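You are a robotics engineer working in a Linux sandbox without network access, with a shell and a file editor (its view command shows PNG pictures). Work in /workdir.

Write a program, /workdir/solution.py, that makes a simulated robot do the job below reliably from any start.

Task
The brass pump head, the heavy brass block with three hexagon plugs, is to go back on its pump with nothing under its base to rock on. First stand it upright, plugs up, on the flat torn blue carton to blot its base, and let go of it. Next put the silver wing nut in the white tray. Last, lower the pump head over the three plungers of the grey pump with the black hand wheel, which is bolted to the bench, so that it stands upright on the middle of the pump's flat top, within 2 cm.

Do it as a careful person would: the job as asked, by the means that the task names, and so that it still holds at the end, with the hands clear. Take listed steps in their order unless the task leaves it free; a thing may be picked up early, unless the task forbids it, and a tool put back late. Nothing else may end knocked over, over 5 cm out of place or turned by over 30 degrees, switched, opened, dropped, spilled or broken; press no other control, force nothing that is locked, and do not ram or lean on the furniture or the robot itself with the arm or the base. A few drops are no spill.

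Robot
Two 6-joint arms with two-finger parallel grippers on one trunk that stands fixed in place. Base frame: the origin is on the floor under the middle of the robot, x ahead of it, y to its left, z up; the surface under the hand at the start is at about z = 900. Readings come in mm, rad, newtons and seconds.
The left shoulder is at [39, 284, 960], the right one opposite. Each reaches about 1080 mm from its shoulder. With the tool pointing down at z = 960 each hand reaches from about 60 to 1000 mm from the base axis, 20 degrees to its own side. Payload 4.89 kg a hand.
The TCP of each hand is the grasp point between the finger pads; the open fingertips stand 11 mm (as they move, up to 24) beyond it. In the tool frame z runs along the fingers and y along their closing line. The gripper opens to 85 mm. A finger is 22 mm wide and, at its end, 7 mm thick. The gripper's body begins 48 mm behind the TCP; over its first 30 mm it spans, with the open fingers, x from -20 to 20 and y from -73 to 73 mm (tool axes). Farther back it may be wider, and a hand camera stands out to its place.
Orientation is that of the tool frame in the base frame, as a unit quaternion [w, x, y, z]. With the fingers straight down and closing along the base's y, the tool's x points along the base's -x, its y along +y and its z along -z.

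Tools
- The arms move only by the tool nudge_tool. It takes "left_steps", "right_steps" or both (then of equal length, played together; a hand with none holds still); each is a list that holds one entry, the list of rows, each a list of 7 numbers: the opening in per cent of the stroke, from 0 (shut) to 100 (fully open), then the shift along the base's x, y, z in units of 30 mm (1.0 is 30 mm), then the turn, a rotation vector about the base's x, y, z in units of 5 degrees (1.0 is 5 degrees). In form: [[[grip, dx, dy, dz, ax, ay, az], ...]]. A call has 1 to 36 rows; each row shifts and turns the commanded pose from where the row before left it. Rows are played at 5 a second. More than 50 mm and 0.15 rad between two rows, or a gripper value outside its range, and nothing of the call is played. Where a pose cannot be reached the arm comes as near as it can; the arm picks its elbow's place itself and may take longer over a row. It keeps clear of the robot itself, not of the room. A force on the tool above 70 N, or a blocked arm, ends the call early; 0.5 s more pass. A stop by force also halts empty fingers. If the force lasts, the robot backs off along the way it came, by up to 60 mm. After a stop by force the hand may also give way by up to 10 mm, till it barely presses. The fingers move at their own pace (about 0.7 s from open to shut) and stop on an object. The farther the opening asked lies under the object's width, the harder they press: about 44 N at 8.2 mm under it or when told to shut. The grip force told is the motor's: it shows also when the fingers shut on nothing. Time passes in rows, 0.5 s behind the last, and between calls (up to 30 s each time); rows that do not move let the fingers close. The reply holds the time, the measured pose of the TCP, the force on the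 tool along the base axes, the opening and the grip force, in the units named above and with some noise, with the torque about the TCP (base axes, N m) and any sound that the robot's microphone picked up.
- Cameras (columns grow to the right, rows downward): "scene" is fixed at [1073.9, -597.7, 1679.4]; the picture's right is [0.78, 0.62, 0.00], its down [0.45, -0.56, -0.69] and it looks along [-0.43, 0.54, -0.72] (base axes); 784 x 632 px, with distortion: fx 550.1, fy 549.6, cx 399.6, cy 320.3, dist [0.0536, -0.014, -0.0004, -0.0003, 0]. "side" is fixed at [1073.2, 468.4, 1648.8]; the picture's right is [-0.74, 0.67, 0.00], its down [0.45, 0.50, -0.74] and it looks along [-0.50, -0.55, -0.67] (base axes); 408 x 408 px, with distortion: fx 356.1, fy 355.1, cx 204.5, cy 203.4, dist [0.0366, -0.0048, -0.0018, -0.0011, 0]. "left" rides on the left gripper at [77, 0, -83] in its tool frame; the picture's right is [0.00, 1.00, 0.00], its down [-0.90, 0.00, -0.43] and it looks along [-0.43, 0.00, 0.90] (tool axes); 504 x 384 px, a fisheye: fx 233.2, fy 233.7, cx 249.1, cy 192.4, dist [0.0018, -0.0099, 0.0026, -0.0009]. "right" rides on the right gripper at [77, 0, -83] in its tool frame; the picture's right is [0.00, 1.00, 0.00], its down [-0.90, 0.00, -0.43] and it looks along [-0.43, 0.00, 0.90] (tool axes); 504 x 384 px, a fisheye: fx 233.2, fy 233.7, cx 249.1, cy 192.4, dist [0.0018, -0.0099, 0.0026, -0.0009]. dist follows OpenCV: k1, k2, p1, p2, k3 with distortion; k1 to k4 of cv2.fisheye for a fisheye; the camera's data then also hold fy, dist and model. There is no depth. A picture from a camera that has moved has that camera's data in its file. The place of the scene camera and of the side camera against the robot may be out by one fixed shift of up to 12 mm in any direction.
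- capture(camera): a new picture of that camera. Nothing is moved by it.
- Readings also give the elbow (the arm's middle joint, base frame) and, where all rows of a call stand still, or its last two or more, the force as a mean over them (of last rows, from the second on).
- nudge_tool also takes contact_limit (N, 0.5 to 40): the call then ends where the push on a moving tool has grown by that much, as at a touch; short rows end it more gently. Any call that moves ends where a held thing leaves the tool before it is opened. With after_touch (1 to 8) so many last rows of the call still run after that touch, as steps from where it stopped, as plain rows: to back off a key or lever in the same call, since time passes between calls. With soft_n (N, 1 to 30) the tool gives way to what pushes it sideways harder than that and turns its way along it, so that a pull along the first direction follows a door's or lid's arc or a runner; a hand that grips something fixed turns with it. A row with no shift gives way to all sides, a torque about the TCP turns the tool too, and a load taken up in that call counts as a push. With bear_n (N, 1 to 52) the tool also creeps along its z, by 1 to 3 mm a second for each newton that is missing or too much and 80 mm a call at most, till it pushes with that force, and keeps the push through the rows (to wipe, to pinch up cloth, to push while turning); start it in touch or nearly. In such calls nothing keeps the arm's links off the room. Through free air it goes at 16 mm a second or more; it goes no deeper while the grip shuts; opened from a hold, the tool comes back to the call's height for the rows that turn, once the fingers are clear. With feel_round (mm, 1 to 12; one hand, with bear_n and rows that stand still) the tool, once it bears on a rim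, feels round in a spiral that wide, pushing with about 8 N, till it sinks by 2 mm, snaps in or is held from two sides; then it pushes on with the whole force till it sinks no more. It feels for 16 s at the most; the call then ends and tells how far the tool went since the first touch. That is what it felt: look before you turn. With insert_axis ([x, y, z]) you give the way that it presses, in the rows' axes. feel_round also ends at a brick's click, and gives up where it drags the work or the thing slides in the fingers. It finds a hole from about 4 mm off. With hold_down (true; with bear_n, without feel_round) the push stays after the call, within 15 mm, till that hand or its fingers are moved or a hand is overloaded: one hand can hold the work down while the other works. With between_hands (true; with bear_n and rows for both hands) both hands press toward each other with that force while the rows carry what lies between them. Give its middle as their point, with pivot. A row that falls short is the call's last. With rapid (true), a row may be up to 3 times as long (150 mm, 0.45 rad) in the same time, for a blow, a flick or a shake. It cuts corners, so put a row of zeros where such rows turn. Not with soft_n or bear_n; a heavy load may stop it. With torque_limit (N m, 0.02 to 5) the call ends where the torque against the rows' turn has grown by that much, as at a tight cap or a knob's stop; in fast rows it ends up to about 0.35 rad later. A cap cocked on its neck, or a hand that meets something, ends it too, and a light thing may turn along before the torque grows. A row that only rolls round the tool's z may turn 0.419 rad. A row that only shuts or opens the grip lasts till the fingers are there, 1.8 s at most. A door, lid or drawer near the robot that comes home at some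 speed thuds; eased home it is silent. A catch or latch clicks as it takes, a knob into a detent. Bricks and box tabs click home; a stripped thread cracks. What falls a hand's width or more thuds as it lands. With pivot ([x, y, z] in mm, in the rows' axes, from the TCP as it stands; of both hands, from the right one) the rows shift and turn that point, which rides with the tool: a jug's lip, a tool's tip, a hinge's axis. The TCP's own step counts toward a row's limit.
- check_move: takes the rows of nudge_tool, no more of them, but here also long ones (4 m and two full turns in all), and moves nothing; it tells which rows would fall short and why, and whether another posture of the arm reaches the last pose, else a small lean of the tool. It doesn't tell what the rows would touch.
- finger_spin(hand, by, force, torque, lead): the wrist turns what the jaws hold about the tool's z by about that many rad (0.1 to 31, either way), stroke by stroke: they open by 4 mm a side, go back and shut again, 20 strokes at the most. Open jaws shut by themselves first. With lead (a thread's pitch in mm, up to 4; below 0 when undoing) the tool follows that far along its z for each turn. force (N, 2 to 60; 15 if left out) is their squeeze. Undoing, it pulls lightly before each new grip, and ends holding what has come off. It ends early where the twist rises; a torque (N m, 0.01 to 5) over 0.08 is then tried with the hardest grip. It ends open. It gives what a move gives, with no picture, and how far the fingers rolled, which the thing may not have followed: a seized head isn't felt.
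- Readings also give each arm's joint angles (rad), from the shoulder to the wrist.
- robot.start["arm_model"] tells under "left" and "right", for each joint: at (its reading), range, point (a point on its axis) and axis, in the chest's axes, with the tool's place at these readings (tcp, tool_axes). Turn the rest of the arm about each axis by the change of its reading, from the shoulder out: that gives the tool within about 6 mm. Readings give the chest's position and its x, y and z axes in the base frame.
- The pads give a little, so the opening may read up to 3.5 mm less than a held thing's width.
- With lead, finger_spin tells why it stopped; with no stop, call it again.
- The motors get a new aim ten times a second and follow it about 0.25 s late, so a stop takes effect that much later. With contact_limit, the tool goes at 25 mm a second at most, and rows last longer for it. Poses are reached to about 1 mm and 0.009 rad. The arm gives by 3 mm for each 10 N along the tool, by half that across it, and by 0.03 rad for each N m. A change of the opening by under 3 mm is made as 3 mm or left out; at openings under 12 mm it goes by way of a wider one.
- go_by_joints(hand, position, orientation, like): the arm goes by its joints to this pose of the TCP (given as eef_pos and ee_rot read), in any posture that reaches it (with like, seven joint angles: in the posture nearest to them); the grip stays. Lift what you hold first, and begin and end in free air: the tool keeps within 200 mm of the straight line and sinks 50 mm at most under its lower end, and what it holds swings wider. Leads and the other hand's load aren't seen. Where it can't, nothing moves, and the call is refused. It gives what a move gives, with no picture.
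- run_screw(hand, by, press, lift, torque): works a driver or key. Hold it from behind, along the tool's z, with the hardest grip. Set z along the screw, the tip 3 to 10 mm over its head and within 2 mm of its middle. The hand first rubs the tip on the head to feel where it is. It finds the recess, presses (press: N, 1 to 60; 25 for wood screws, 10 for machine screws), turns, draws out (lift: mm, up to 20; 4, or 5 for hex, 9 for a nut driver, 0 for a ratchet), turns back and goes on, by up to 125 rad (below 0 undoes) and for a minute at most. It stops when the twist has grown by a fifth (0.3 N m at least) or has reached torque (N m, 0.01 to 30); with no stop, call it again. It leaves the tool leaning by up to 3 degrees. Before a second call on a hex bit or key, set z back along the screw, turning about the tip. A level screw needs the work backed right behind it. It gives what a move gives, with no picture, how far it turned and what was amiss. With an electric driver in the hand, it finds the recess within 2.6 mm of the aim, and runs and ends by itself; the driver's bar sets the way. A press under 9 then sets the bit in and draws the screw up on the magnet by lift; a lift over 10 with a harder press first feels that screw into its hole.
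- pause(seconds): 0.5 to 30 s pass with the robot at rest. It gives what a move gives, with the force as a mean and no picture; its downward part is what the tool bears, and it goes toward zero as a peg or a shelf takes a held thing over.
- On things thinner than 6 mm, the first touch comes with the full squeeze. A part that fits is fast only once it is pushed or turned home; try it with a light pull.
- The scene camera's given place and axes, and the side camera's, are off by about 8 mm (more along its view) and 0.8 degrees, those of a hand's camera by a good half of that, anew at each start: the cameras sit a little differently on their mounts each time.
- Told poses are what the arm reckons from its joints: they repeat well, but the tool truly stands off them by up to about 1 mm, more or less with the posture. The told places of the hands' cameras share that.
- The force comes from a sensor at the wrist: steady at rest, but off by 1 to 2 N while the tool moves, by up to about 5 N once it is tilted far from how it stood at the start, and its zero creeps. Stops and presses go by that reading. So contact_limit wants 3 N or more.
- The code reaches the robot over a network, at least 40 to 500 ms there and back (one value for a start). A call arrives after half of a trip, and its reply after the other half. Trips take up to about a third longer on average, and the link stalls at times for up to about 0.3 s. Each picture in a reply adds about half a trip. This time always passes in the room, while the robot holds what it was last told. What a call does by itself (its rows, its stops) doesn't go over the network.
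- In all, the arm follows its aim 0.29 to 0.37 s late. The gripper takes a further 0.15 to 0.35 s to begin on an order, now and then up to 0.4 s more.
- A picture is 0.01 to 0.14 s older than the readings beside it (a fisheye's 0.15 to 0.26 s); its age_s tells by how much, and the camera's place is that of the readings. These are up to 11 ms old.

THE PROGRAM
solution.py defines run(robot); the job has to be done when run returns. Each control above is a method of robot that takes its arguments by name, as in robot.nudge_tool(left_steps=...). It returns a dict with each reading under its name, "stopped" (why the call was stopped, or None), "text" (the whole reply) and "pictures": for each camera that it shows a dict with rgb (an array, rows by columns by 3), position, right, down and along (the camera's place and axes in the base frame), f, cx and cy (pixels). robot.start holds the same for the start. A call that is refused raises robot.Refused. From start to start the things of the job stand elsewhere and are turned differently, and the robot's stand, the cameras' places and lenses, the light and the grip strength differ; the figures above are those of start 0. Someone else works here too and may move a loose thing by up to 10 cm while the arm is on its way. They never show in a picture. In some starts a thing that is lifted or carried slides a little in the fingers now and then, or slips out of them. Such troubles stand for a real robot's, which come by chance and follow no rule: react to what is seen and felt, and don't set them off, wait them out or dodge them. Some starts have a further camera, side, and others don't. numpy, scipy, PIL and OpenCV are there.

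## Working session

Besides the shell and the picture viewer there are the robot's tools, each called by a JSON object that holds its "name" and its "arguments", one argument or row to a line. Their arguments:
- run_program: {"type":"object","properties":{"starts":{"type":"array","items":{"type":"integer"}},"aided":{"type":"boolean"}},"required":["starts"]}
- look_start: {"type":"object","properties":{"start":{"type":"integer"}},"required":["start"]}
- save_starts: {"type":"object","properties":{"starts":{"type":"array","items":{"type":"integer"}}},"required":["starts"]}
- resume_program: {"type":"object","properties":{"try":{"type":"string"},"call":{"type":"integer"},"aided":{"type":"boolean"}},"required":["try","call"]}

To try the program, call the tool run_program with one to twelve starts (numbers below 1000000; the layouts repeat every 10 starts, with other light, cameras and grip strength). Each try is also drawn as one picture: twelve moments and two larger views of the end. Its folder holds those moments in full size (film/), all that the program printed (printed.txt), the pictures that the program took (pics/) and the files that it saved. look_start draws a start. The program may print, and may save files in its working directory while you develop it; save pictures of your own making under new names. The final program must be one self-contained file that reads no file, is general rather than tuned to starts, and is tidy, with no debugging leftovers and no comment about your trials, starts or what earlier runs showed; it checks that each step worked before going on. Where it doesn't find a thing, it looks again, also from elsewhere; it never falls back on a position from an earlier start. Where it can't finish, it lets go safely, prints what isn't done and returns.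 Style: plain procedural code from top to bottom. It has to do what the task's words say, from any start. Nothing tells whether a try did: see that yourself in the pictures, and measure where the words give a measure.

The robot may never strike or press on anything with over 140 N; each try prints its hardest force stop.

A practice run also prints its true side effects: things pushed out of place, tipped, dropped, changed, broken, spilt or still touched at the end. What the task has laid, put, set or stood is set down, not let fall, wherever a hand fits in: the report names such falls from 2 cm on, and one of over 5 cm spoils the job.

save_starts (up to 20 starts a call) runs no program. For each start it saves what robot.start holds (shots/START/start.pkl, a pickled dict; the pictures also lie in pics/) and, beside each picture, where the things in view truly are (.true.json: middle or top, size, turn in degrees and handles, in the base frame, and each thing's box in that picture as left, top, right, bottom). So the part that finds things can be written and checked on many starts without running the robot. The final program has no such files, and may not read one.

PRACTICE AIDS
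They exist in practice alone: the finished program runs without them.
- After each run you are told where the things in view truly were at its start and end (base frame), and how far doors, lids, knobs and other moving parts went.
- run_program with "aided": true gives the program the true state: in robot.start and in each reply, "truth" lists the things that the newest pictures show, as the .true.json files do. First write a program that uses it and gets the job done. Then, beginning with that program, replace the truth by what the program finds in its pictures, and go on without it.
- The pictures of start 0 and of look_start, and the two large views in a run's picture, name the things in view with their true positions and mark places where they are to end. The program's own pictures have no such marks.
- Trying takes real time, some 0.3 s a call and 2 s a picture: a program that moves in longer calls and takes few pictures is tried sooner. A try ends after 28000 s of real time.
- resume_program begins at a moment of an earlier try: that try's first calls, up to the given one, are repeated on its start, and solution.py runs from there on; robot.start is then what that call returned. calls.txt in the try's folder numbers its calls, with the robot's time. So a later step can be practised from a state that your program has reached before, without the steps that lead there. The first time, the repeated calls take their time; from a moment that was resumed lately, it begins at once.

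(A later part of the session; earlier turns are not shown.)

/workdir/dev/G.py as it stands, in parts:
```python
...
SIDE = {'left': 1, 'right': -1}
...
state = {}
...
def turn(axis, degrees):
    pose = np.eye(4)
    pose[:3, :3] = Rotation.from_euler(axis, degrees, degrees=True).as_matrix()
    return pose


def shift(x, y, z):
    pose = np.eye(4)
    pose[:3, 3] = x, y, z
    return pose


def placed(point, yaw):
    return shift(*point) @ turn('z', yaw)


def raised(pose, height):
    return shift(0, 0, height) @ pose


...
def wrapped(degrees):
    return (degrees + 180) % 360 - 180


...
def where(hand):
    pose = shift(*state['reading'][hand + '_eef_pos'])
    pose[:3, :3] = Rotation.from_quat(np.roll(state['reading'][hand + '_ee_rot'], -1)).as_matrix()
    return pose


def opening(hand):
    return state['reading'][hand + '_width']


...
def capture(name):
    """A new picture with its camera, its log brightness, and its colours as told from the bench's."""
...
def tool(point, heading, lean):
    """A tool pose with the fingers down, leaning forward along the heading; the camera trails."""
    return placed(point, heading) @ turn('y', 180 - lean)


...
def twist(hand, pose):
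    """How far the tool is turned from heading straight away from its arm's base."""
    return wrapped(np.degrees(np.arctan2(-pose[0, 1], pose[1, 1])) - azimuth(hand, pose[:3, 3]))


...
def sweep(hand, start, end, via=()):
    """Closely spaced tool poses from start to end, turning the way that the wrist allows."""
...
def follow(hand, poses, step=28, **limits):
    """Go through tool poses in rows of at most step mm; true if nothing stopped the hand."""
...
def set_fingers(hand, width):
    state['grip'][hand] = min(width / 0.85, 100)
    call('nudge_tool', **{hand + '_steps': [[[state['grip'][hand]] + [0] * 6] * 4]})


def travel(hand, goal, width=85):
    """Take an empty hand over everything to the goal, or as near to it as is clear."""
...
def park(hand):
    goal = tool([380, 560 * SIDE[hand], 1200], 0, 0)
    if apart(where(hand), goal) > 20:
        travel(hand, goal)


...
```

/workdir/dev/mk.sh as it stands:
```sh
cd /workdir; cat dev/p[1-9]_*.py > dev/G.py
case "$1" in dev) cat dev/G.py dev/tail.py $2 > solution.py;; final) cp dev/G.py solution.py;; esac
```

```bash
cd /workdir && grep -E "TRUE torn|follow.*stopped|glimpse|carry_head|pick_head|find\(|stands_on" runs/033_start101/log.txt | awk '$1<260' | cut -c1-170 | head -60; echo; grep -n -B8 -A3 "70 N\|passed its" runs/033_start105/log.txt | cut -c1-210 | head -50; grep -n "INJECT\|take_head" runs/033_start105/log.txt | cut -c1-60
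```

```text
   5.5    TRUE torn carton [771.0, -218.0, 907.0] y-49.0 t0
  67.5 find(carton, None) -> <760.0 -215.0 911.0 y40.0 t0.0> [6.6]
  99.2 find(pump head, None) -> <450.3 149.3 899.9 y90.0 t0.8> [21.0]
 114.6 pick_head(right, <0.0 0.0 53.0 y180.0 t170.0>) -> False [3.1]
 131.4 find(pump head, <484.1 164.3 899.9 y84.5 t0.8>) -> <449.5 149.4 899.8 y89.9 t0.4> [1.6]
 159.7 pick_head(right, <0.0 0.0 53.0 y180.0 t170.0>) -> True [1.6]
 163.2    follow right <465.2 -3.5 1008.3 y-106.4 t169.6> off 5.7 w 0.0 F [0.0, 0.0, 0.1] stopped in row 9 (right hand): the held thing left the tool; the commanded pose 
 164.7 carry_head(right, <677.8 -87.4 911.0 y45.7 t0.0>) -> False [0.0]
 168.7 find(pump head, <465.9 -3.8 900.0 y73.6 t0.0>) -> <453.9 49.0 900.2 y81.1 t0.7> [1.5]
 186.4 pick_head(right, <0.0 0.0 53.0 y180.0 t170.0>) -> True [1.1]
 193.1 carry_head(right, <677.8 -87.4 911.0 y45.7 t0.0>) -> True [0.8]
 196.8 carry_head(right, <758.7 -214.3 911.0 y40.0 t0.0>) -> True [0.5]
 203.4    follow right <758.9 -214.0 967.7 y-140.2 t170.3> off 17.8 w 25.6 F [-0.5, -0.5, -9.0] stopped in row 18 (right hand): the force on the tool changed by as much a
 204.9    TRUE torn carton [772.0, -217.0, 908.0] y-49.0 t1
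 210.1    TRUE torn carton [772.0, -217.0, 907.0] y-49.0 t0
 210.1 stands_on_carton() -> True [0.0]
 228.9 find(empty tray, None) -> <468.6 -294.2 898.6 y144.4 t0.0> [14.6]

110- 374.9 spot_tray(view#41, [ 424.4 -338.7  899.9], 130) -> ((0.89, <425.1 -338.3 899.9 y113.1 t0.0>), (0.84, <424.3 -337.8 896.4 y113.0 t0.0>), (0.10, <319.7 -343.7 899.9 y0.0 t0.0>)) [0.6]
111- 374.9 find(tray, <424.4 -338.7 899.9 y113.1 t0.0>) -> <425.1 -338.3 899.9 y113.1 t0.0> [0.7]
112- 374.9 contents 0.137
113- 374.9 nut_in_tray() -> True [0.7]
114- 381.4 spot_head(view#42, [ 866.8 -372.1  911.8], 130) -> ((0.78, <866.7 -371.9 912.3 y111.7 t5.4>), (0.78, <866.6 -371.9 912.2 y111.8 t5.2>), (0.78, <866.7 -371.9 912.2 y111.8 t5.3>)) [1.2]
115- 381.4 find(pump head, <866.8 -372.1 911.8 y-68.0 t4.4>) -> <866.7 -371.9 912.3 y111.7 t5.4> [1.3]
116- 381.4 take_head(((0, <690.8 109.8 982.3 y90.0 t0.0>), (60, <690.8 109.8 982.3 y-90.0 t0.0>), (88.68, <450.5 99.7 899.6 y89.9 t0.3>))) -> (right, <0.0 0.0 53.0 y180.0 t170.0>, <690.8 109.8 982.3 y90.0 t0.0>
117- 389.2 sight_deck(right, <0.0 0.0 53.0 y180.0 t170.0>, <690.8 109.8 982.3 y90.0 t0.0>) -> <691.2 109.4 981.6 y90.0 t0.0> [0.2]
118: 396.5    follow right <926.1 -316.4 1023.6 y147.1 t162.3> off 62.1 w 62.4 F [-3.1, -0.1, -1.4] stopped in row 25 (right hand): the force on the tool passed its limit at 95 N (the readings are from after th
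119- 399.4    follow right <884.7 -371.2 1189.2 y127.7 t166.0> off 3.9 w 62.4 F [0.1, 1.4, 0.4] None
120- 399.4 track_head(view#44, <962.5 -371.6 912.3 y-50.3 t5.4>) -> (0.37, <974.2 -364.3 892.8 y-63.6 t14.7>) [4.0]
121- 399.4 pick_head(right, <0.0 0.0 53.0 y180.0 t170.0>) -> False [4.1]
28: 108.4 take_head(((14.94, <874.7 -463.8 911.0 y96.3 t0.0>
33: 144.4 take_head(((14.94, <874.7 -463.8 911.0 y96.3 t0.0>
116: 381.4 take_head(((0, <690.8 109.8 982.3 y90.0 t0.0>), (
125: 411.6 take_head(((0, <690.8 109.8 982.3 y90.0 t0.0>), (
```

View /workdir/runs/033_start101/film.png

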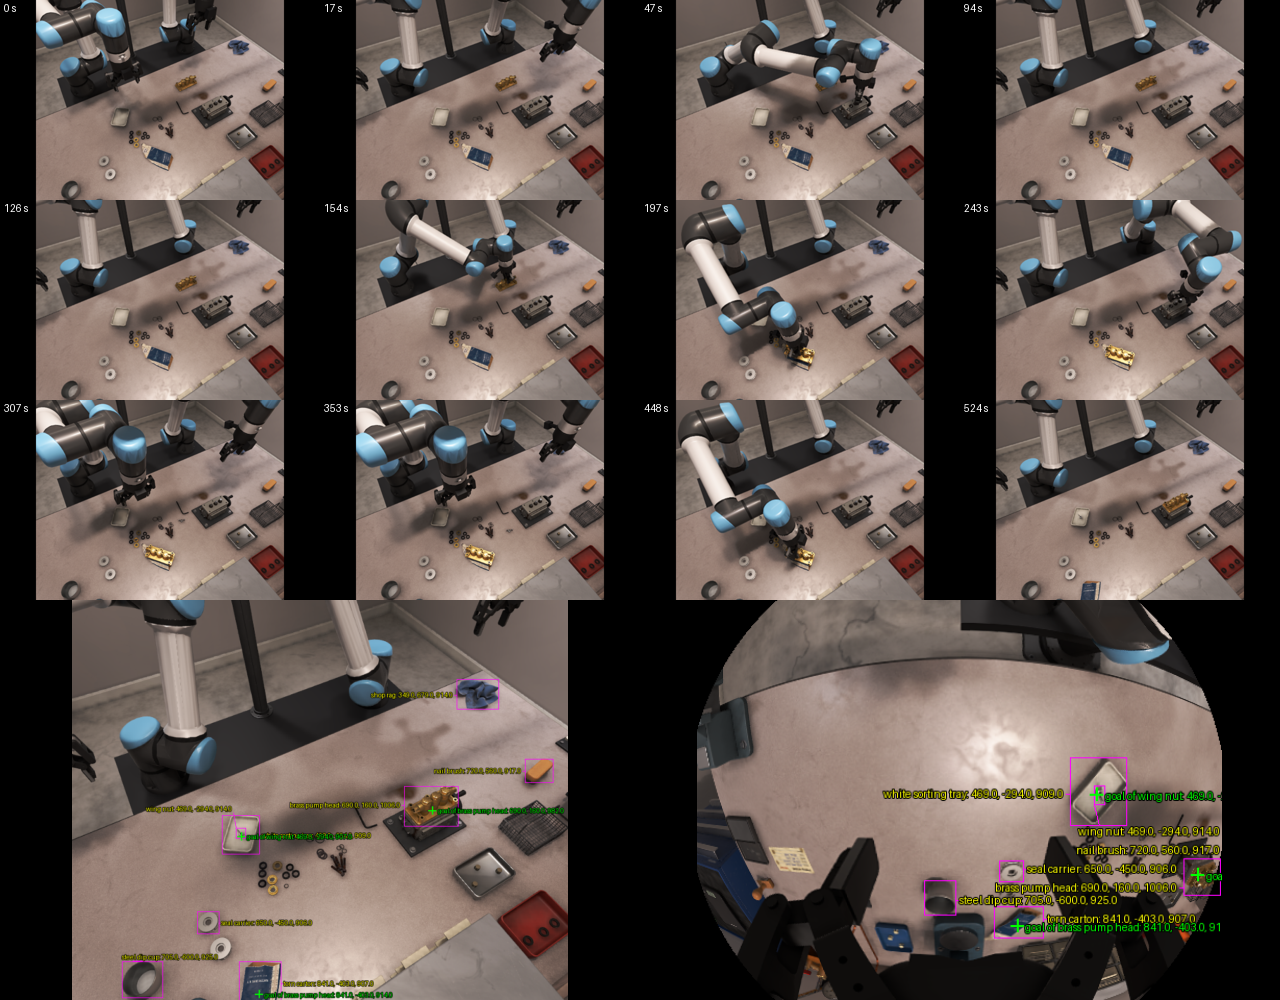

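```bash
cd /workdir && awk '$1>440 && $1<480' runs/033_start101/log.txt | cut -c1-190; cat runs/033_start101/calls.txt | awk '$2>440 && $2<470'; awk '$1>195 && $1<300' runs/021_start201/log.txt | grep -B6 -A6 "left the tool" | cut -c1-170 | head -30
```

```text
 442.6 sight_deck(right, <0.0 0.0 53.0 y180.0 t170.0>, <689.9 159.7 982.0 y90.0 t0.0>) -> <691.3 159.8 981.6 y90.0 t0.0> [0.2]
 448.3 track_head(view#56, <761.1 -213.6 912.5 y40.0 t4.0>) -> (0.83, <760.6 -212.8 911.9 y39.9 t4.2>) [0.3]
 456.1    TRUE brass pump head [760.0, -215.0, 936.0] y-140.0 t4
 456.1 track_head(view#57, <760.6 -212.8 911.9 y39.9 t4.2>) -> (0.72, <760.2 -212.9 912.6 y40.0 t4.4>) [0.3]
 461.3    TRUE brass pump head [760.0, -216.0, 966.0] y-140.0 t5
 461.3 track_head(view#58, <760.8 -214.2 942.7 y40.0 t4.4>) -> (0.73, <761.0 -213.6 942.3 y40.0 t4.8>) [0.4]
 461.3 pick_head(right, <0.0 0.0 53.0 y180.0 t170.0>) -> True [1.2]
 461.3 detour([ 760.1 -217.6], [691.3 160.3], 57.68) -> arr(7, 2) [0.0]
 464.5    follow right <779.5 -76.2 1001.6 y-123.9 t168.4> off 15.2 w 0.0 F [0.7, -0.6, 0.1] stopped in row 8 (right hand): the held thing left the tool; the commanded pose is now the measur
 466.0 carry_head(right, <691.3 159.8 981.6 y90.0 t0.0>) -> False [0.0]
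 468.4    TRUE brass pump head [781.0, -127.0, 924.0] y-136.0 t0
 468.4    TRUE torn carton [841.0, -403.0, 907.0] y60.0 t0
 468.4 spot_head(view#59, [779.  -73.7 900. ], 130) -> ((0.83, <781.1 -127.8 900.3 y43.6 t1.0>), (0.83, <781.1 -127.8 900.3 y43.7 t0.8>), (0.82, <781.0 -127.8 900.4 y43.6 t0.9>)) [1.0]
 468.4 find(pump head, <779.0 -73.7 900.0 y56.8 t0.0>) -> <781.1 -127.8 900.3 y43.6 t1.0> [1.0]
 468.4 take_head(((0, <689.9 159.7 982.0 y90.0 t0.0>), (60, <689.9 159.7 982.0 y-90.0 t0.0>), (88.17, <450.3 149.3 899.9 y90.0 t0.8>))) -> (right, <0.0 0.0 53.0 y180.0 t170.0>, <689.9 159.7 
 473.3 sight_deck(right, <0.0 0.0 53.0 y180.0 t170.0>, <689.9 159.7 982.0 y90.0 t0.0>) -> <691.2 159.8 981.7 y90.0 t0.0> [0.2]
 478.4 track_head(view#61, <781.1 -127.8 900.3 y43.6 t1.0>) -> (0.81, <781.3 -127.2 899.3 y43.7 t0.3>) [0.4]
145 442.6 s nudge_tool
146 442.8 s capture
147 448.3 s nudge_tool
148 448.6 s capture
149 450.4 s nudge_tool
150 453.6 s nudge_tool
151 456.1 s nudge_tool
152 456.3 s capture
153 461.3 s nudge_tool
154 461.6 s capture
155 464.5 s nudge_tool
156 466.0 s pause
157 468.4 s nudge_tool
158 468.6 s capture
 251.3 track_head(view#34, <762.6 -213.9 911.0 y36.3 t4.6>) -> (0.79, <762.2 -214.2 912.1 y36.2 t4.4>) [0.4]
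 254.1    TRUE brass pump head [762.0, -218.0, 966.0] y-144.0 t5
 254.1    TRUE torn carton [771.0, -217.0, 907.0] y-49.0 t0
 254.1 track_head(view#35, <761.8 -216.2 942.7 y36.2 t4.7>) -> (0.78, <761.8 -216.3 941.9 y36.1 t4.3>) [0.4]
 254.1 pick_head(right, <0.0 0.0 53.0 y180.0 t170.0>) -> True [1.3]
 254.1 detour([ 761.9 -220.3], [691.5 160.5], 57.53) -> arr(7, 2) [0.0]
 256.6    follow right <781.5 -124.5 1001.0 y-132.1 t167.0> off 62.2 w 0.0 F [0.3, -0.6, -0.5] stopped in row 6 (right hand): the held thing left the tool; the commanded 
 258.1 carry_head(right, <690.6 159.6 980.8 y89.7 t0.0>) -> False [0.0]
 261.0    TRUE brass pump head [767.0, -163.0, 924.0] y-147.0 t0
 261.0    TRUE torn carton [771.0, -217.0, 920.0] y113.0 t159
 261.0 spot_head(view#36, [ 780.5 -121.6  900. ], 130) -> ((0.74, <766.7 -162.0 898.2 y32.4 t1.4>), (0.73, <766.7 -162.0 898.2 y32.4 t1.4>)) [0.8]
 261.0 find(pump head, <780.5 -121.6 900.0 y48.0 t0.0>) -> <766.7 -162.0 898.2 y32.4 t1.4> [0.8]
 261.0 take_head(((0, <689.7 160.1 981.4 y89.8 t0.0>), (60, <689.7 160.1 981.4 y-90.2 t0.0>))) -> (right, <0.0 0.0 53.0 y180.0 t170.0>, <689.7 160.1 981.4 y89.8 t0.0>) [0
--
 282.9 track_head(view#39, <768.1 -160.4 895.6 y32.0 t2.3>) -> (0.82, <765.5 -161.3 899.6 y32.2 t0.1>) [0.4]
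 285.7    follow right <767.5 -161.5 980.0 y-147.9 t167.7> off 6.1 w 25.6 F [0.1, -0.4, -12.2] None
 285.7    TRUE brass pump head [766.0, -162.0, 950.0] y-148.0 t0
 285.7 track_head(view#40, <765.2 -161.7 925.5 y32.2 t0.6>) -> (0.81, <765.5 -161.5 925.3 y32.2 t0.1>) [0.3]
 285.7 pick_head(right, <0.0 0.0 53.0 y180.0 t170.0>) -> True [5.6]
 285.7 detour([ 767.5 -161.5], [691.5 161.6], 57.25) -> arr(6, 2) [0.0]
 288.3    follow right <787.3 -44.5 997.5 y-130.0 t167.7> off 39.6 w 0.0 F [-0.2, -0.8, -1.2] stopped in row 7 (right hand): the held thing left the tool; the commanded p
 289.8 carry_head(right, <690.5 159.9 981.2 y89.7 t0.0>) -> False [0.0]
 291.9    TRUE brass pump head [786.0, -96.0, 924.0] y-137.0 t0
 291.9 spot_head(view#41, [785.4 -45.2 900. ], 130) -> ((0.82, <785.7 -95.5 898.7 y42.5 t0.7>), (0.82, <785.6 -95.5 898.8 y42.5 t0.6>)) [0.5]
 291.9 find(pump head, <785.4 -45.2 900.0 y50.0 t0.0>) -> <785.7 -95.5 898.7 y42.5 t0.7> [0.5]
 291.9 take_head(((0, <689.7 160.1 981.4 y89.8 t0.0>), (60, <689.7 160.1 981.4 y-90.2 t0.0>))) -> (right, <0.0 0.0 53.0 y180.0 t170.0>, <689.7 160.1 981.4 y89.8 t0.0>) [0
 295.9 sight_deck(right, <0.0 0.0 53.0 y180.0 t170.0>, <689.7 160.1 981.4 y89.8 t0.0>) -> <690.6 159.6 981.4 y89.7 t0.0> [0.1]
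```

```bash
cd /workdir && cat > dev/exp2.py <<'E'


def run(robot):
    state.clear()
    state.update({'robot': robot, 'reading': robot.start, 'mount': {}, 'bench colour': {}, 'grip': dict.fromkeys(SIDE, 100)})
    hand = 'right'
    T = {x['name']: x for x in robot.start['truth']}
    def see():
        for cam in (hand, 'scene'):
            got = {x['name']: x for x in robot.capture(camera=cam)['truth']}
            T.update(got)
            if 'torn carton' in got and 'brass pump head' in got: return True
        return False
    def carton():
        c = T['torn carton']
        return placed([*c['centre'][:2], 911], c['yaw'] + 90) @ shift(-6.3, 9.5, 0)
    def easy(p):
        return min((p @ turn('z', h) for h in (0, 180)), key=lambda q: abs(twist(hand, q @ G)))
    G = tool([0, 0, 53], 0, 10)
    park('left')
    plan = eval(open('/workdir/dev/exp.txt').read())
    rng = np.random.default_rng()
    for k in rng.permutation(len(plan)):
        dx, dy, h = plan[k]
        t = T['brass pump head']
        if t['tilt'] > 20 or T['torn carton']['tilt'] > 30 or not 700 < T['torn carton']['centre'][0] < 930: break
        g = easy(placed([*t['centre'][:2], t['centre'][2] - 24], t['yaw'])) @ G
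        travel(hand, raised(g, 55), 62); follow(hand, [raised(g, 50)]); follow(hand, [g], 8, contact_limit=12)
        set_fingers(hand, 0); follow(hand, [raised(g, 45)], 8)
        at = easy(carton() @ shift(dx, dy, h)) @ G
        follow(hand, [raised(p, 1000 - p[2, 3]) for p in sweep(hand, where(hand), at)], 25); follow(hand, [at], 8)
        c0 = dict(T['torn carton']); held = opening(hand) > 12
        set_fingers(hand, 62); follow(hand, [raised(where(hand), 130)], 25); ok = see(); c = T['torn carton']
        print('X', dx, dy, h, 'moved %.0f turned %.0f tilt %.0f head t%.0f' % (np.linalg.norm(np.subtract(c['centre'][:2], c0['centre'][:2])), wrapped(c['yaw'] - c0['yaw']), c['tilt'], T['brass pump head']['tilt']), '' if held and ok else '?')
E
python - <<'E'
plan=[(0,s*d,h) for s in(-1,1) for d in (28,38,48) for h in (30,14)]+[(s*d,0,30) for s in(-1,1) for d in (55,80,105)]
open('/workdir/dev/exp.txt','w').write(repr(plan))
E
sh dev/mk.sh; cat dev/G.py dev/exp2.py > solution.py
```

```text
(no output)
```

{"name": "run_program", "arguments": {
  "starts": [151,158,154],
  "aided": true
}}

```text
start 151: the program ran to its end; ended at 355 s after 182 calls; force stops 5, the hardest at 84 N; side effects: kit carton was pushed out of place; picture: runs/034_start151/film.png
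truly, at the start (base frame, mm): brass pump head middle [450.0, 150.0, 924.0], turned -90.0 degrees; torn carton middle [771.0, -218.0, 907.0], turned -49.0 degrees; wing nut middle [699.0, 107.0, 992.0], turned -90.0 degrees; white sorting tray middle [469.0, -294.0, 909.0], turned 144.0 degrees; pump deck top [690.0, 160.0, 982.0], turned -90.0 degrees; valve plug middle [450.0, 180.0, 951.0], turned -90.0 degrees; valve plug middle [450.0, 150.0, 951.0], turned -90.0 degrees; valve plug middle [450.0, 120.0, 951.0], turned -90.0 degrees; left pump plunger middle [690.0, 190.0, 987.0], slid to -0.0 (shut -4.0, open 4.0); worn oil seal middle [690.0, 190.0, 984.0], turned -90.0 degrees; middle pump plunger middle [690.0, 160.0, 991.0], slid to 3.5 (shut -4.0, open 4.0); worn oil seal middle [690.0, 160.0, 984.0], turned -40.0 degrees; worn oil seal middle [690.0, 130.0, 984.0], turned 10.0 degrees; right pump plunger middle [690.0, 130.0, 984.0], slid to -3.5 (shut -4.0, open 4.0); pump hand wheel middle [690.0, 246.0, 948.0], turned to 0.0 degrees (shut 0.0, open 360.0); hex key middle [580.0, 35.0, 902.0], turned -10.0 degrees
truly, at the end (base frame, mm): brass pump head middle [920.0, -279.0, 924.0], turned -111.0 degrees; torn carton middle [853.0, -244.0, 907.0], turned -13.0 degrees; wing nut middle [699.0, 107.0, 992.0], turned -90.0 degrees; white sorting tray middle [469.0, -294.0, 909.0], turned 144.0 degrees; pump deck top [690.0, 160.0, 982.0], turned -90.0 degrees; valve plug middle [909.0, -307.0, 951.0], turned -111.0 degrees; press ram middle [850.0, -560.0, 1108.0], slid to -0.0 (shut 0.0, open 50.0); valve plug middle [920.0, -279.0, 951.0], turned -111.0 degrees; torn carton flap middle [820.0, -317.0, 905.0], turned to -6.0 degrees (shut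 0.0, open 120.0); valve plug middle [931.0, -251.0, 951.0], turned -111.0 degrees; top right spares cabinet drawer middle [1047.0, -326.0, 1061.0], slid to -0.0 (shut 0.0, open 125.0); seal carrier middle [720.0, -445.0, 906.0], turned -90.0 degrees; middle right spares cabinet drawer middle [1047.0, -326.0, 994.0], slid to 0.0 (shut 0.0, open 125.0); top third spares cabinet drawer middle [1047.0, -229.0, 1061.0], slid to -0.0 (shut 0.0, open 125.0); clean brass spacer middle [653.0, -287.0, 904.0], turned -11.0 degrees; middle third spares cabinet drawer middle [1047.0, -229.0, 994.0], slid to 0.0 (shut 0.0, open 125.0)
truly, parts that move: left pump plunger slides from -4 (shut) to 4 (open) mm: -0 at the start, -0 to -0 on the way, -0 at the end; middle pump plunger slides from -4 (shut) to 4 (open) mm: 3.5 at the start, 3.5 to 3.5 on the way, 3.5 at the end; right pump plunger slides from -4 (shut) to 4 (open) mm: -3.5 at the start, -3.5 to -3.5 on the way, -3.5 at the end; pump hand wheel turns from 0 (shut) to 360 (open) degrees: 0 at the start, 0 to 0 on the way, 0 at the end; torn carton flap turns from 0 (shut) to 120 (open) degrees: -0 at the start, -6.1 to 8.1 on the way, -6 at the end; top third spares cabinet drawer slides from 0 (shut) to 125 (open) mm: 0 at the start, 0 to 0 on the way, -0 at the end; top right spares cabinet drawer slides from 0 (shut) to 125 (open) mm: 0 at the start, 0 to 0.3 on the way, -0 at the end; middle third spares cabinet drawer slides from 0 (shut) to 125 (open) mm: 0 at the start, 0 to 0 on the way, 0 at the end
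X 0 -38 30 moved 0 turned 0 tilt 0 head t13 
X 0 28 14 moved 1 turned 2 tilt 21 head t19 
X 0 38 14 moved 5 turned -4 tilt 19 head t16 
X 0 -48 30 moved 14 turned -2 tilt 0 head t10 
X 0 -28 14 moved 14 turned -10 tilt 0 head t12 
X -55 0 30 moved 0 turned 0 tilt 0 head t5 
X 0 38 30 moved 54 turned 20 tilt 0 head t0 
X 0 48 14 moved 27 turned 3 tilt 0 head t0 
X 55 0 30 moved 6 turned 3 tilt 0 head t9 
X 0 -28 30 moved 27 turned -15 tilt 0 head t10 
X -80 0 30 moved 3 turned -1 tilt 1 head t5 
X 80 0 30 moved 40 turned 24 tilt 20 head t19 
X 0 -48 14 moved 2 turned 2 tilt 0 head t11 
X 0 48 30 moved 0 turned 0 tilt 0 head t11 ?
X 105 0 30 moved 0 turned 0 tilt 0 head t11 ?
X 0 -38 14 moved 15 turned 14 tilt 0 head t0 ?
X 0 28 30 moved 0 turned 0 tilt 0 head t0 ?
X -105 0 30 moved 0 turned 0 tilt 0 head t0 ?

start 158: the program ran to its end; ended at 52 s after 21 calls; force stops 0; side effects: kit carton tipped; kit carton was pushed out of place; picture: runs/034_start158/film.png
truly, at the start (base frame, mm): brass pump head middle [500.0, 150.0, 924.0], turned -90.0 degrees; torn carton middle [865.0, -219.0, 907.0], turned -154.0 degrees; wing nut middle [749.0, 107.0, 992.0], turned -90.0 degrees; white sorting tray middle [515.0, -186.0, 909.0], turned 16.0 degrees; pump deck top [740.0, 160.0, 982.0], turned -90.0 degrees; valve plug middle [500.0, 180.0, 951.0], turned -90.0 degrees; valve plug middle [500.0, 150.0, 951.0], turned -90.0 degrees; valve plug middle [500.0, 120.0, 951.0], turned -90.0 degrees; water seal middle [630.0, -281.0, 902.0], turned 10.0 degrees; scuffed brass spacer middle [651.0, -250.0, 904.0], turned -70.0 degrees; left pump plunger middle [740.0, 190.0, 987.0], slid to -0.0 (shut -4.0, open 4.0); water seal middle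 [649.0, -292.0, 902.0], turned -50.0 degrees; worn oil seal middle [740.0, 190.0, 984.0], turned -90.0 degrees; middle pump plunger middle [740.0, 160.0, 991.0], slid to 3.5 (shut -4.0, open 4.0); large o-ring middle [619.0, -136.0, 901.0], turned 20.0 degrees; oil seal middle [670.0, -223.0, 902.0], turned -90.0 degrees
truly, at the end (base frame, mm): brass pump head middle [911.0, -191.0, 924.0], turned 108.0 degrees; torn carton middle [857.0, -218.0, 914.0], turned 3.0 degrees; wing nut middle [749.0, 107.0, 992.0], turned -90.0 degrees; white sorting tray middle [515.0, -186.0, 909.0], turned 16.0 degrees; pump deck top [740.0, 160.0, 982.0], turned -90.0 degrees; valve plug middle [911.0, -191.0, 951.0], turned 108.0 degrees; valve plug middle [920.0, -219.0, 951.0], turned 108.0 degrees; valve plug middle [902.0, -162.0, 951.0], turned 108.0 degrees; torn carton flap middle [838.0, -141.0, 929.0], turned to 2.1 degrees (shut 0.0, open 120.0); middle third spares cabinet drawer middle [1097.0, -229.0, 994.0], slid to 0.0 (shut 0.0, open 125.0); top third spares cabinet drawer middle [1097.0, -229.0, 1061.0], slid to 0.0 (shut 0.0, open 125.0); middle second spares cabinet drawer middle [1097.0, -132.0, 994.0], slid to 0.0 (shut 0.0, open 125.0); top second spares cabinet drawer middle [1097.0, -132.0, 1061.0], slid to 0.0 (shut 0.0, open 125.0); bottom third spares cabinet drawer middle [1097.0, -229.0, 926.0], slid to 0.0 (shut 0.0, open 125.0); rusty bolt middle [740.0, -122.0, 904.0], turned 111.0 degrees; bottom second spares cabinet drawer middle [1097.0, -132.0, 926.0], slid to 0.0 (shut 0.0, open 125.0)
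truly, parts that move: left pump plunger slides from -4 (shut) to 4 (open) mm: -0 at the start, -0 to -0 on the way, -0 at the end; middle pump plunger slides from -4 (shut) to 4 (open) mm: 3.5 at the start, 3.5 to 3.5 on the way, 3.5 at the end; right pump plunger slides from -4 (shut) to 4 (open) mm: -3.5 at the start, -3.5 to -3.5 on the way, -3.5 at the end; pump hand wheel turns from 0 (shut) to 360 (open) degrees: 0 at the start, 0 to 0 on the way, 0 at the end; torn carton flap turns from 0 (shut) to 120 (open) degrees: -0 at the start, -3.4 to 2.1 on the way, 2.1 at the end; middle third spares cabinet drawer slides from 0 (shut) to 125 (open) mm: 0 at the start, 0 to 0 on the way, 0 at the end; middle second spares cabinet drawer slides from 0 (shut) to 125 (open) mm: 0 at the start, 0 to 0 on the way, 0 at the end; top third spares cabinet drawer slides from 0 (shut) to 125 (open) mm: 0 at the start, 0 to 0 on the way, 0 at the end
X 0 28 14 moved 4 turned -1 tilt 21 head t18 
X 0 48 14 moved 6 turned 158 tilt 169 head t0

start 154: the program ran to its end; ended at 123 s after 61 calls; force stops 0; side effects: kit carton tipped; kit carton was pushed out of place; picture: runs/034_start154/film.png
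truly, at the start (base frame, mm): brass pump head middle [500.0, 100.0, 924.0], turned -90.0 degrees; torn carton middle [823.0, -300.0, 907.0], turned 64.0 degrees; wing nut middle [749.0, 57.0, 992.0], turned -90.0 degrees; white sorting tray middle [517.0, -272.0, 909.0], turned -66.0 degrees; pump deck top [740.0, 110.0, 982.0], turned -90.0 degrees; valve plug middle [500.0, 130.0, 951.0], turned -90.0 degrees; valve plug middle [500.0, 100.0, 951.0], turned -90.0 degrees; valve plug middle [500.0, 70.0, 951.0], turned -90.0 degrees; middle pump plunger middle [740.0, 110.0, 991.0], slid to 3.5 (shut -4.0, open 4.0); left pump plunger middle [740.0, 140.0, 987.0], slid to -0.0 (shut -4.0, open 4.0); worn oil seal middle [740.0, 110.0, 984.0], turned -40.0 degrees; worn oil seal middle [740.0, 140.0, 984.0], turned -90.0 degrees; worn oil seal middle [740.0, 80.0, 984.0], turned 10.0 degrees; right pump plunger middle [740.0, 80.0, 984.0], slid to -3.5 (shut -4.0, open 4.0); hex key middle [630.0, -15.0, 902.0], turned -10.0 degrees; pump hand wheel middle [740.0, 196.0, 948.0], turned to 0.0 degrees (shut 0.0, open 360.0)
truly, at the end (base frame, mm): brass pump head middle [847.0, -319.0, 924.0], turned 133.0 degrees; torn carton middle [875.0, -280.0, 921.0], turned -137.0 degrees; wing nut middle [749.0, 57.0, 992.0], turned -90.0 degrees; white sorting tray middle [517.0, -272.0, 909.0], turned -66.0 degrees; pump deck top [740.0, 110.0, 982.0], turned -90.0 degrees; valve plug middle [847.0, -319.0, 951.0], turned 133.0 degrees; valve plug middle [827.0, -297.0, 951.0], turned 133.0 degrees; valve plug middle [868.0, -341.0, 951.0], turned 133.0 degrees; torn carton flap middle [938.0, -328.0, 911.0], turned to -1.1 degrees (shut 0.0, open 120.0); tiny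 o-ring middle [717.0, -310.0, 901.0], turned -90.0 degrees; clean brass spacer middle [703.0, -337.0, 904.0], turned -11.0 degrees; top third spares cabinet drawer middle [1097.0, -279.0, 1061.0], slid to 0.0 (shut 0.0, open 125.0); oil seal middle [693.0, -268.0, 902.0], turned -82.0 degrees; top right spares cabinet drawer middle [1097.0, -376.0, 1061.0], slid to 0.0 (shut 0.0, open 125.0); oil seal middle [685.0, -292.0, 902.0], turned -60.0 degrees; clean brass spacer middle [678.0, -327.0, 904.0], turned -12.0 degrees
truly, parts that move: middle pump plunger slides from -4 (shut) to 4 (open) mm: 3.5 at the start, 3.5 to 3.5 on the way, 3.5 at the end; left pump plunger slides from -4 (shut) to 4 (open) mm: -0 at the start, -0 to -0 on the way, -0 at the end; right pump plunger slides from -4 (shut) to 4 (open) mm: -3.5 at the start, -3.5 to -3.5 on the way, -3.5 at the end; pump hand wheel turns from 0 (shut) to 360 (open) degrees: 0 at the start, 0 to 0 on the way, 0 at the end; torn carton flap turns from 0 (shut) to 120 (open) degrees: -0 at the start, -5 to 4.7 on the way, -1.1 at the end; middle right spares cabinet drawer slides from 0 (shut) to 125 (open) mm: 0 at the start, 0 to 0 on the way, 0 at the end; middle third spares cabinet drawer slides from 0 (shut) to 125 (open) mm: 0 at the start, 0 to 0 on the way, 0 at the end; top right spares cabinet drawer slides from 0 (shut) to 125 (open) mm: 0 at the start, 0 to 0 on the way, 0 at the end
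X -80 0 30 moved 2 turned -1 tilt 1 head t5 
X 55 0 30 moved 7 turned -5 tilt 0 head t9 
X 0 38 30 moved 28 turned -14 tilt 19 head t11 
X 0 28 14 moved 34 turned -3 tilt 0 head t0 
X 80 0 30 moved 7 turned -1 tilt 4 head t8 
X 0 48 14 moved 11 turned -177 tilt 156 head t0
```

```bash
cd /workdir && python - <<'E'
import sys
sys.path.insert(0,'dev'); from ed import sub
sub(4, '''        for cost, target in targets if taking < np.inf else []:
''', '''        if taking == np.inf:
            continue
        for cost, target in targets:
''')
sub(4, "except (RuntimeError, robot.Refused) as trouble:", "except (RuntimeError, ValueError, robot.Refused) as trouble:")
E
sh dev/mk.sh final; diff dev/final_v2.py solution.py; awk 'length>120' solution.py; grep -nE "open\(|truth|pickle|_log|INJECT|import " solution.py; python - <<'E'
import ast,re
s=open('/workdir/solution.py').read();t=ast.parse(s)
names=[n.name for n in t.body if isinstance(n,ast.FunctionDef)]+[x.id for n in t.body if isinstance(n,ast.Assign) for g in n.targets for x in ast.walk(g) if isinstance(x,ast.Name)]
print('unused:',[n for n in names if len(re.findall(r'\b'+n+r'\b',s))<2])
E
```

```text
886c886,888
<         for cost, target in targets if taking < np.inf else []:
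---
>         if taking == np.inf:
>             continue
>         for cost, target in targets:
1271c1273
<     except (RuntimeError, robot.Refused) as trouble:
---
>     except (RuntimeError, ValueError, robot.Refused) as trouble:
5:import itertools
7:import cv2
8:import numpy as np
9:from scipy import ndimage
10:from scipy.optimize import least_squares
11:from scipy.spatial.transform import Rotation
unused: []
```

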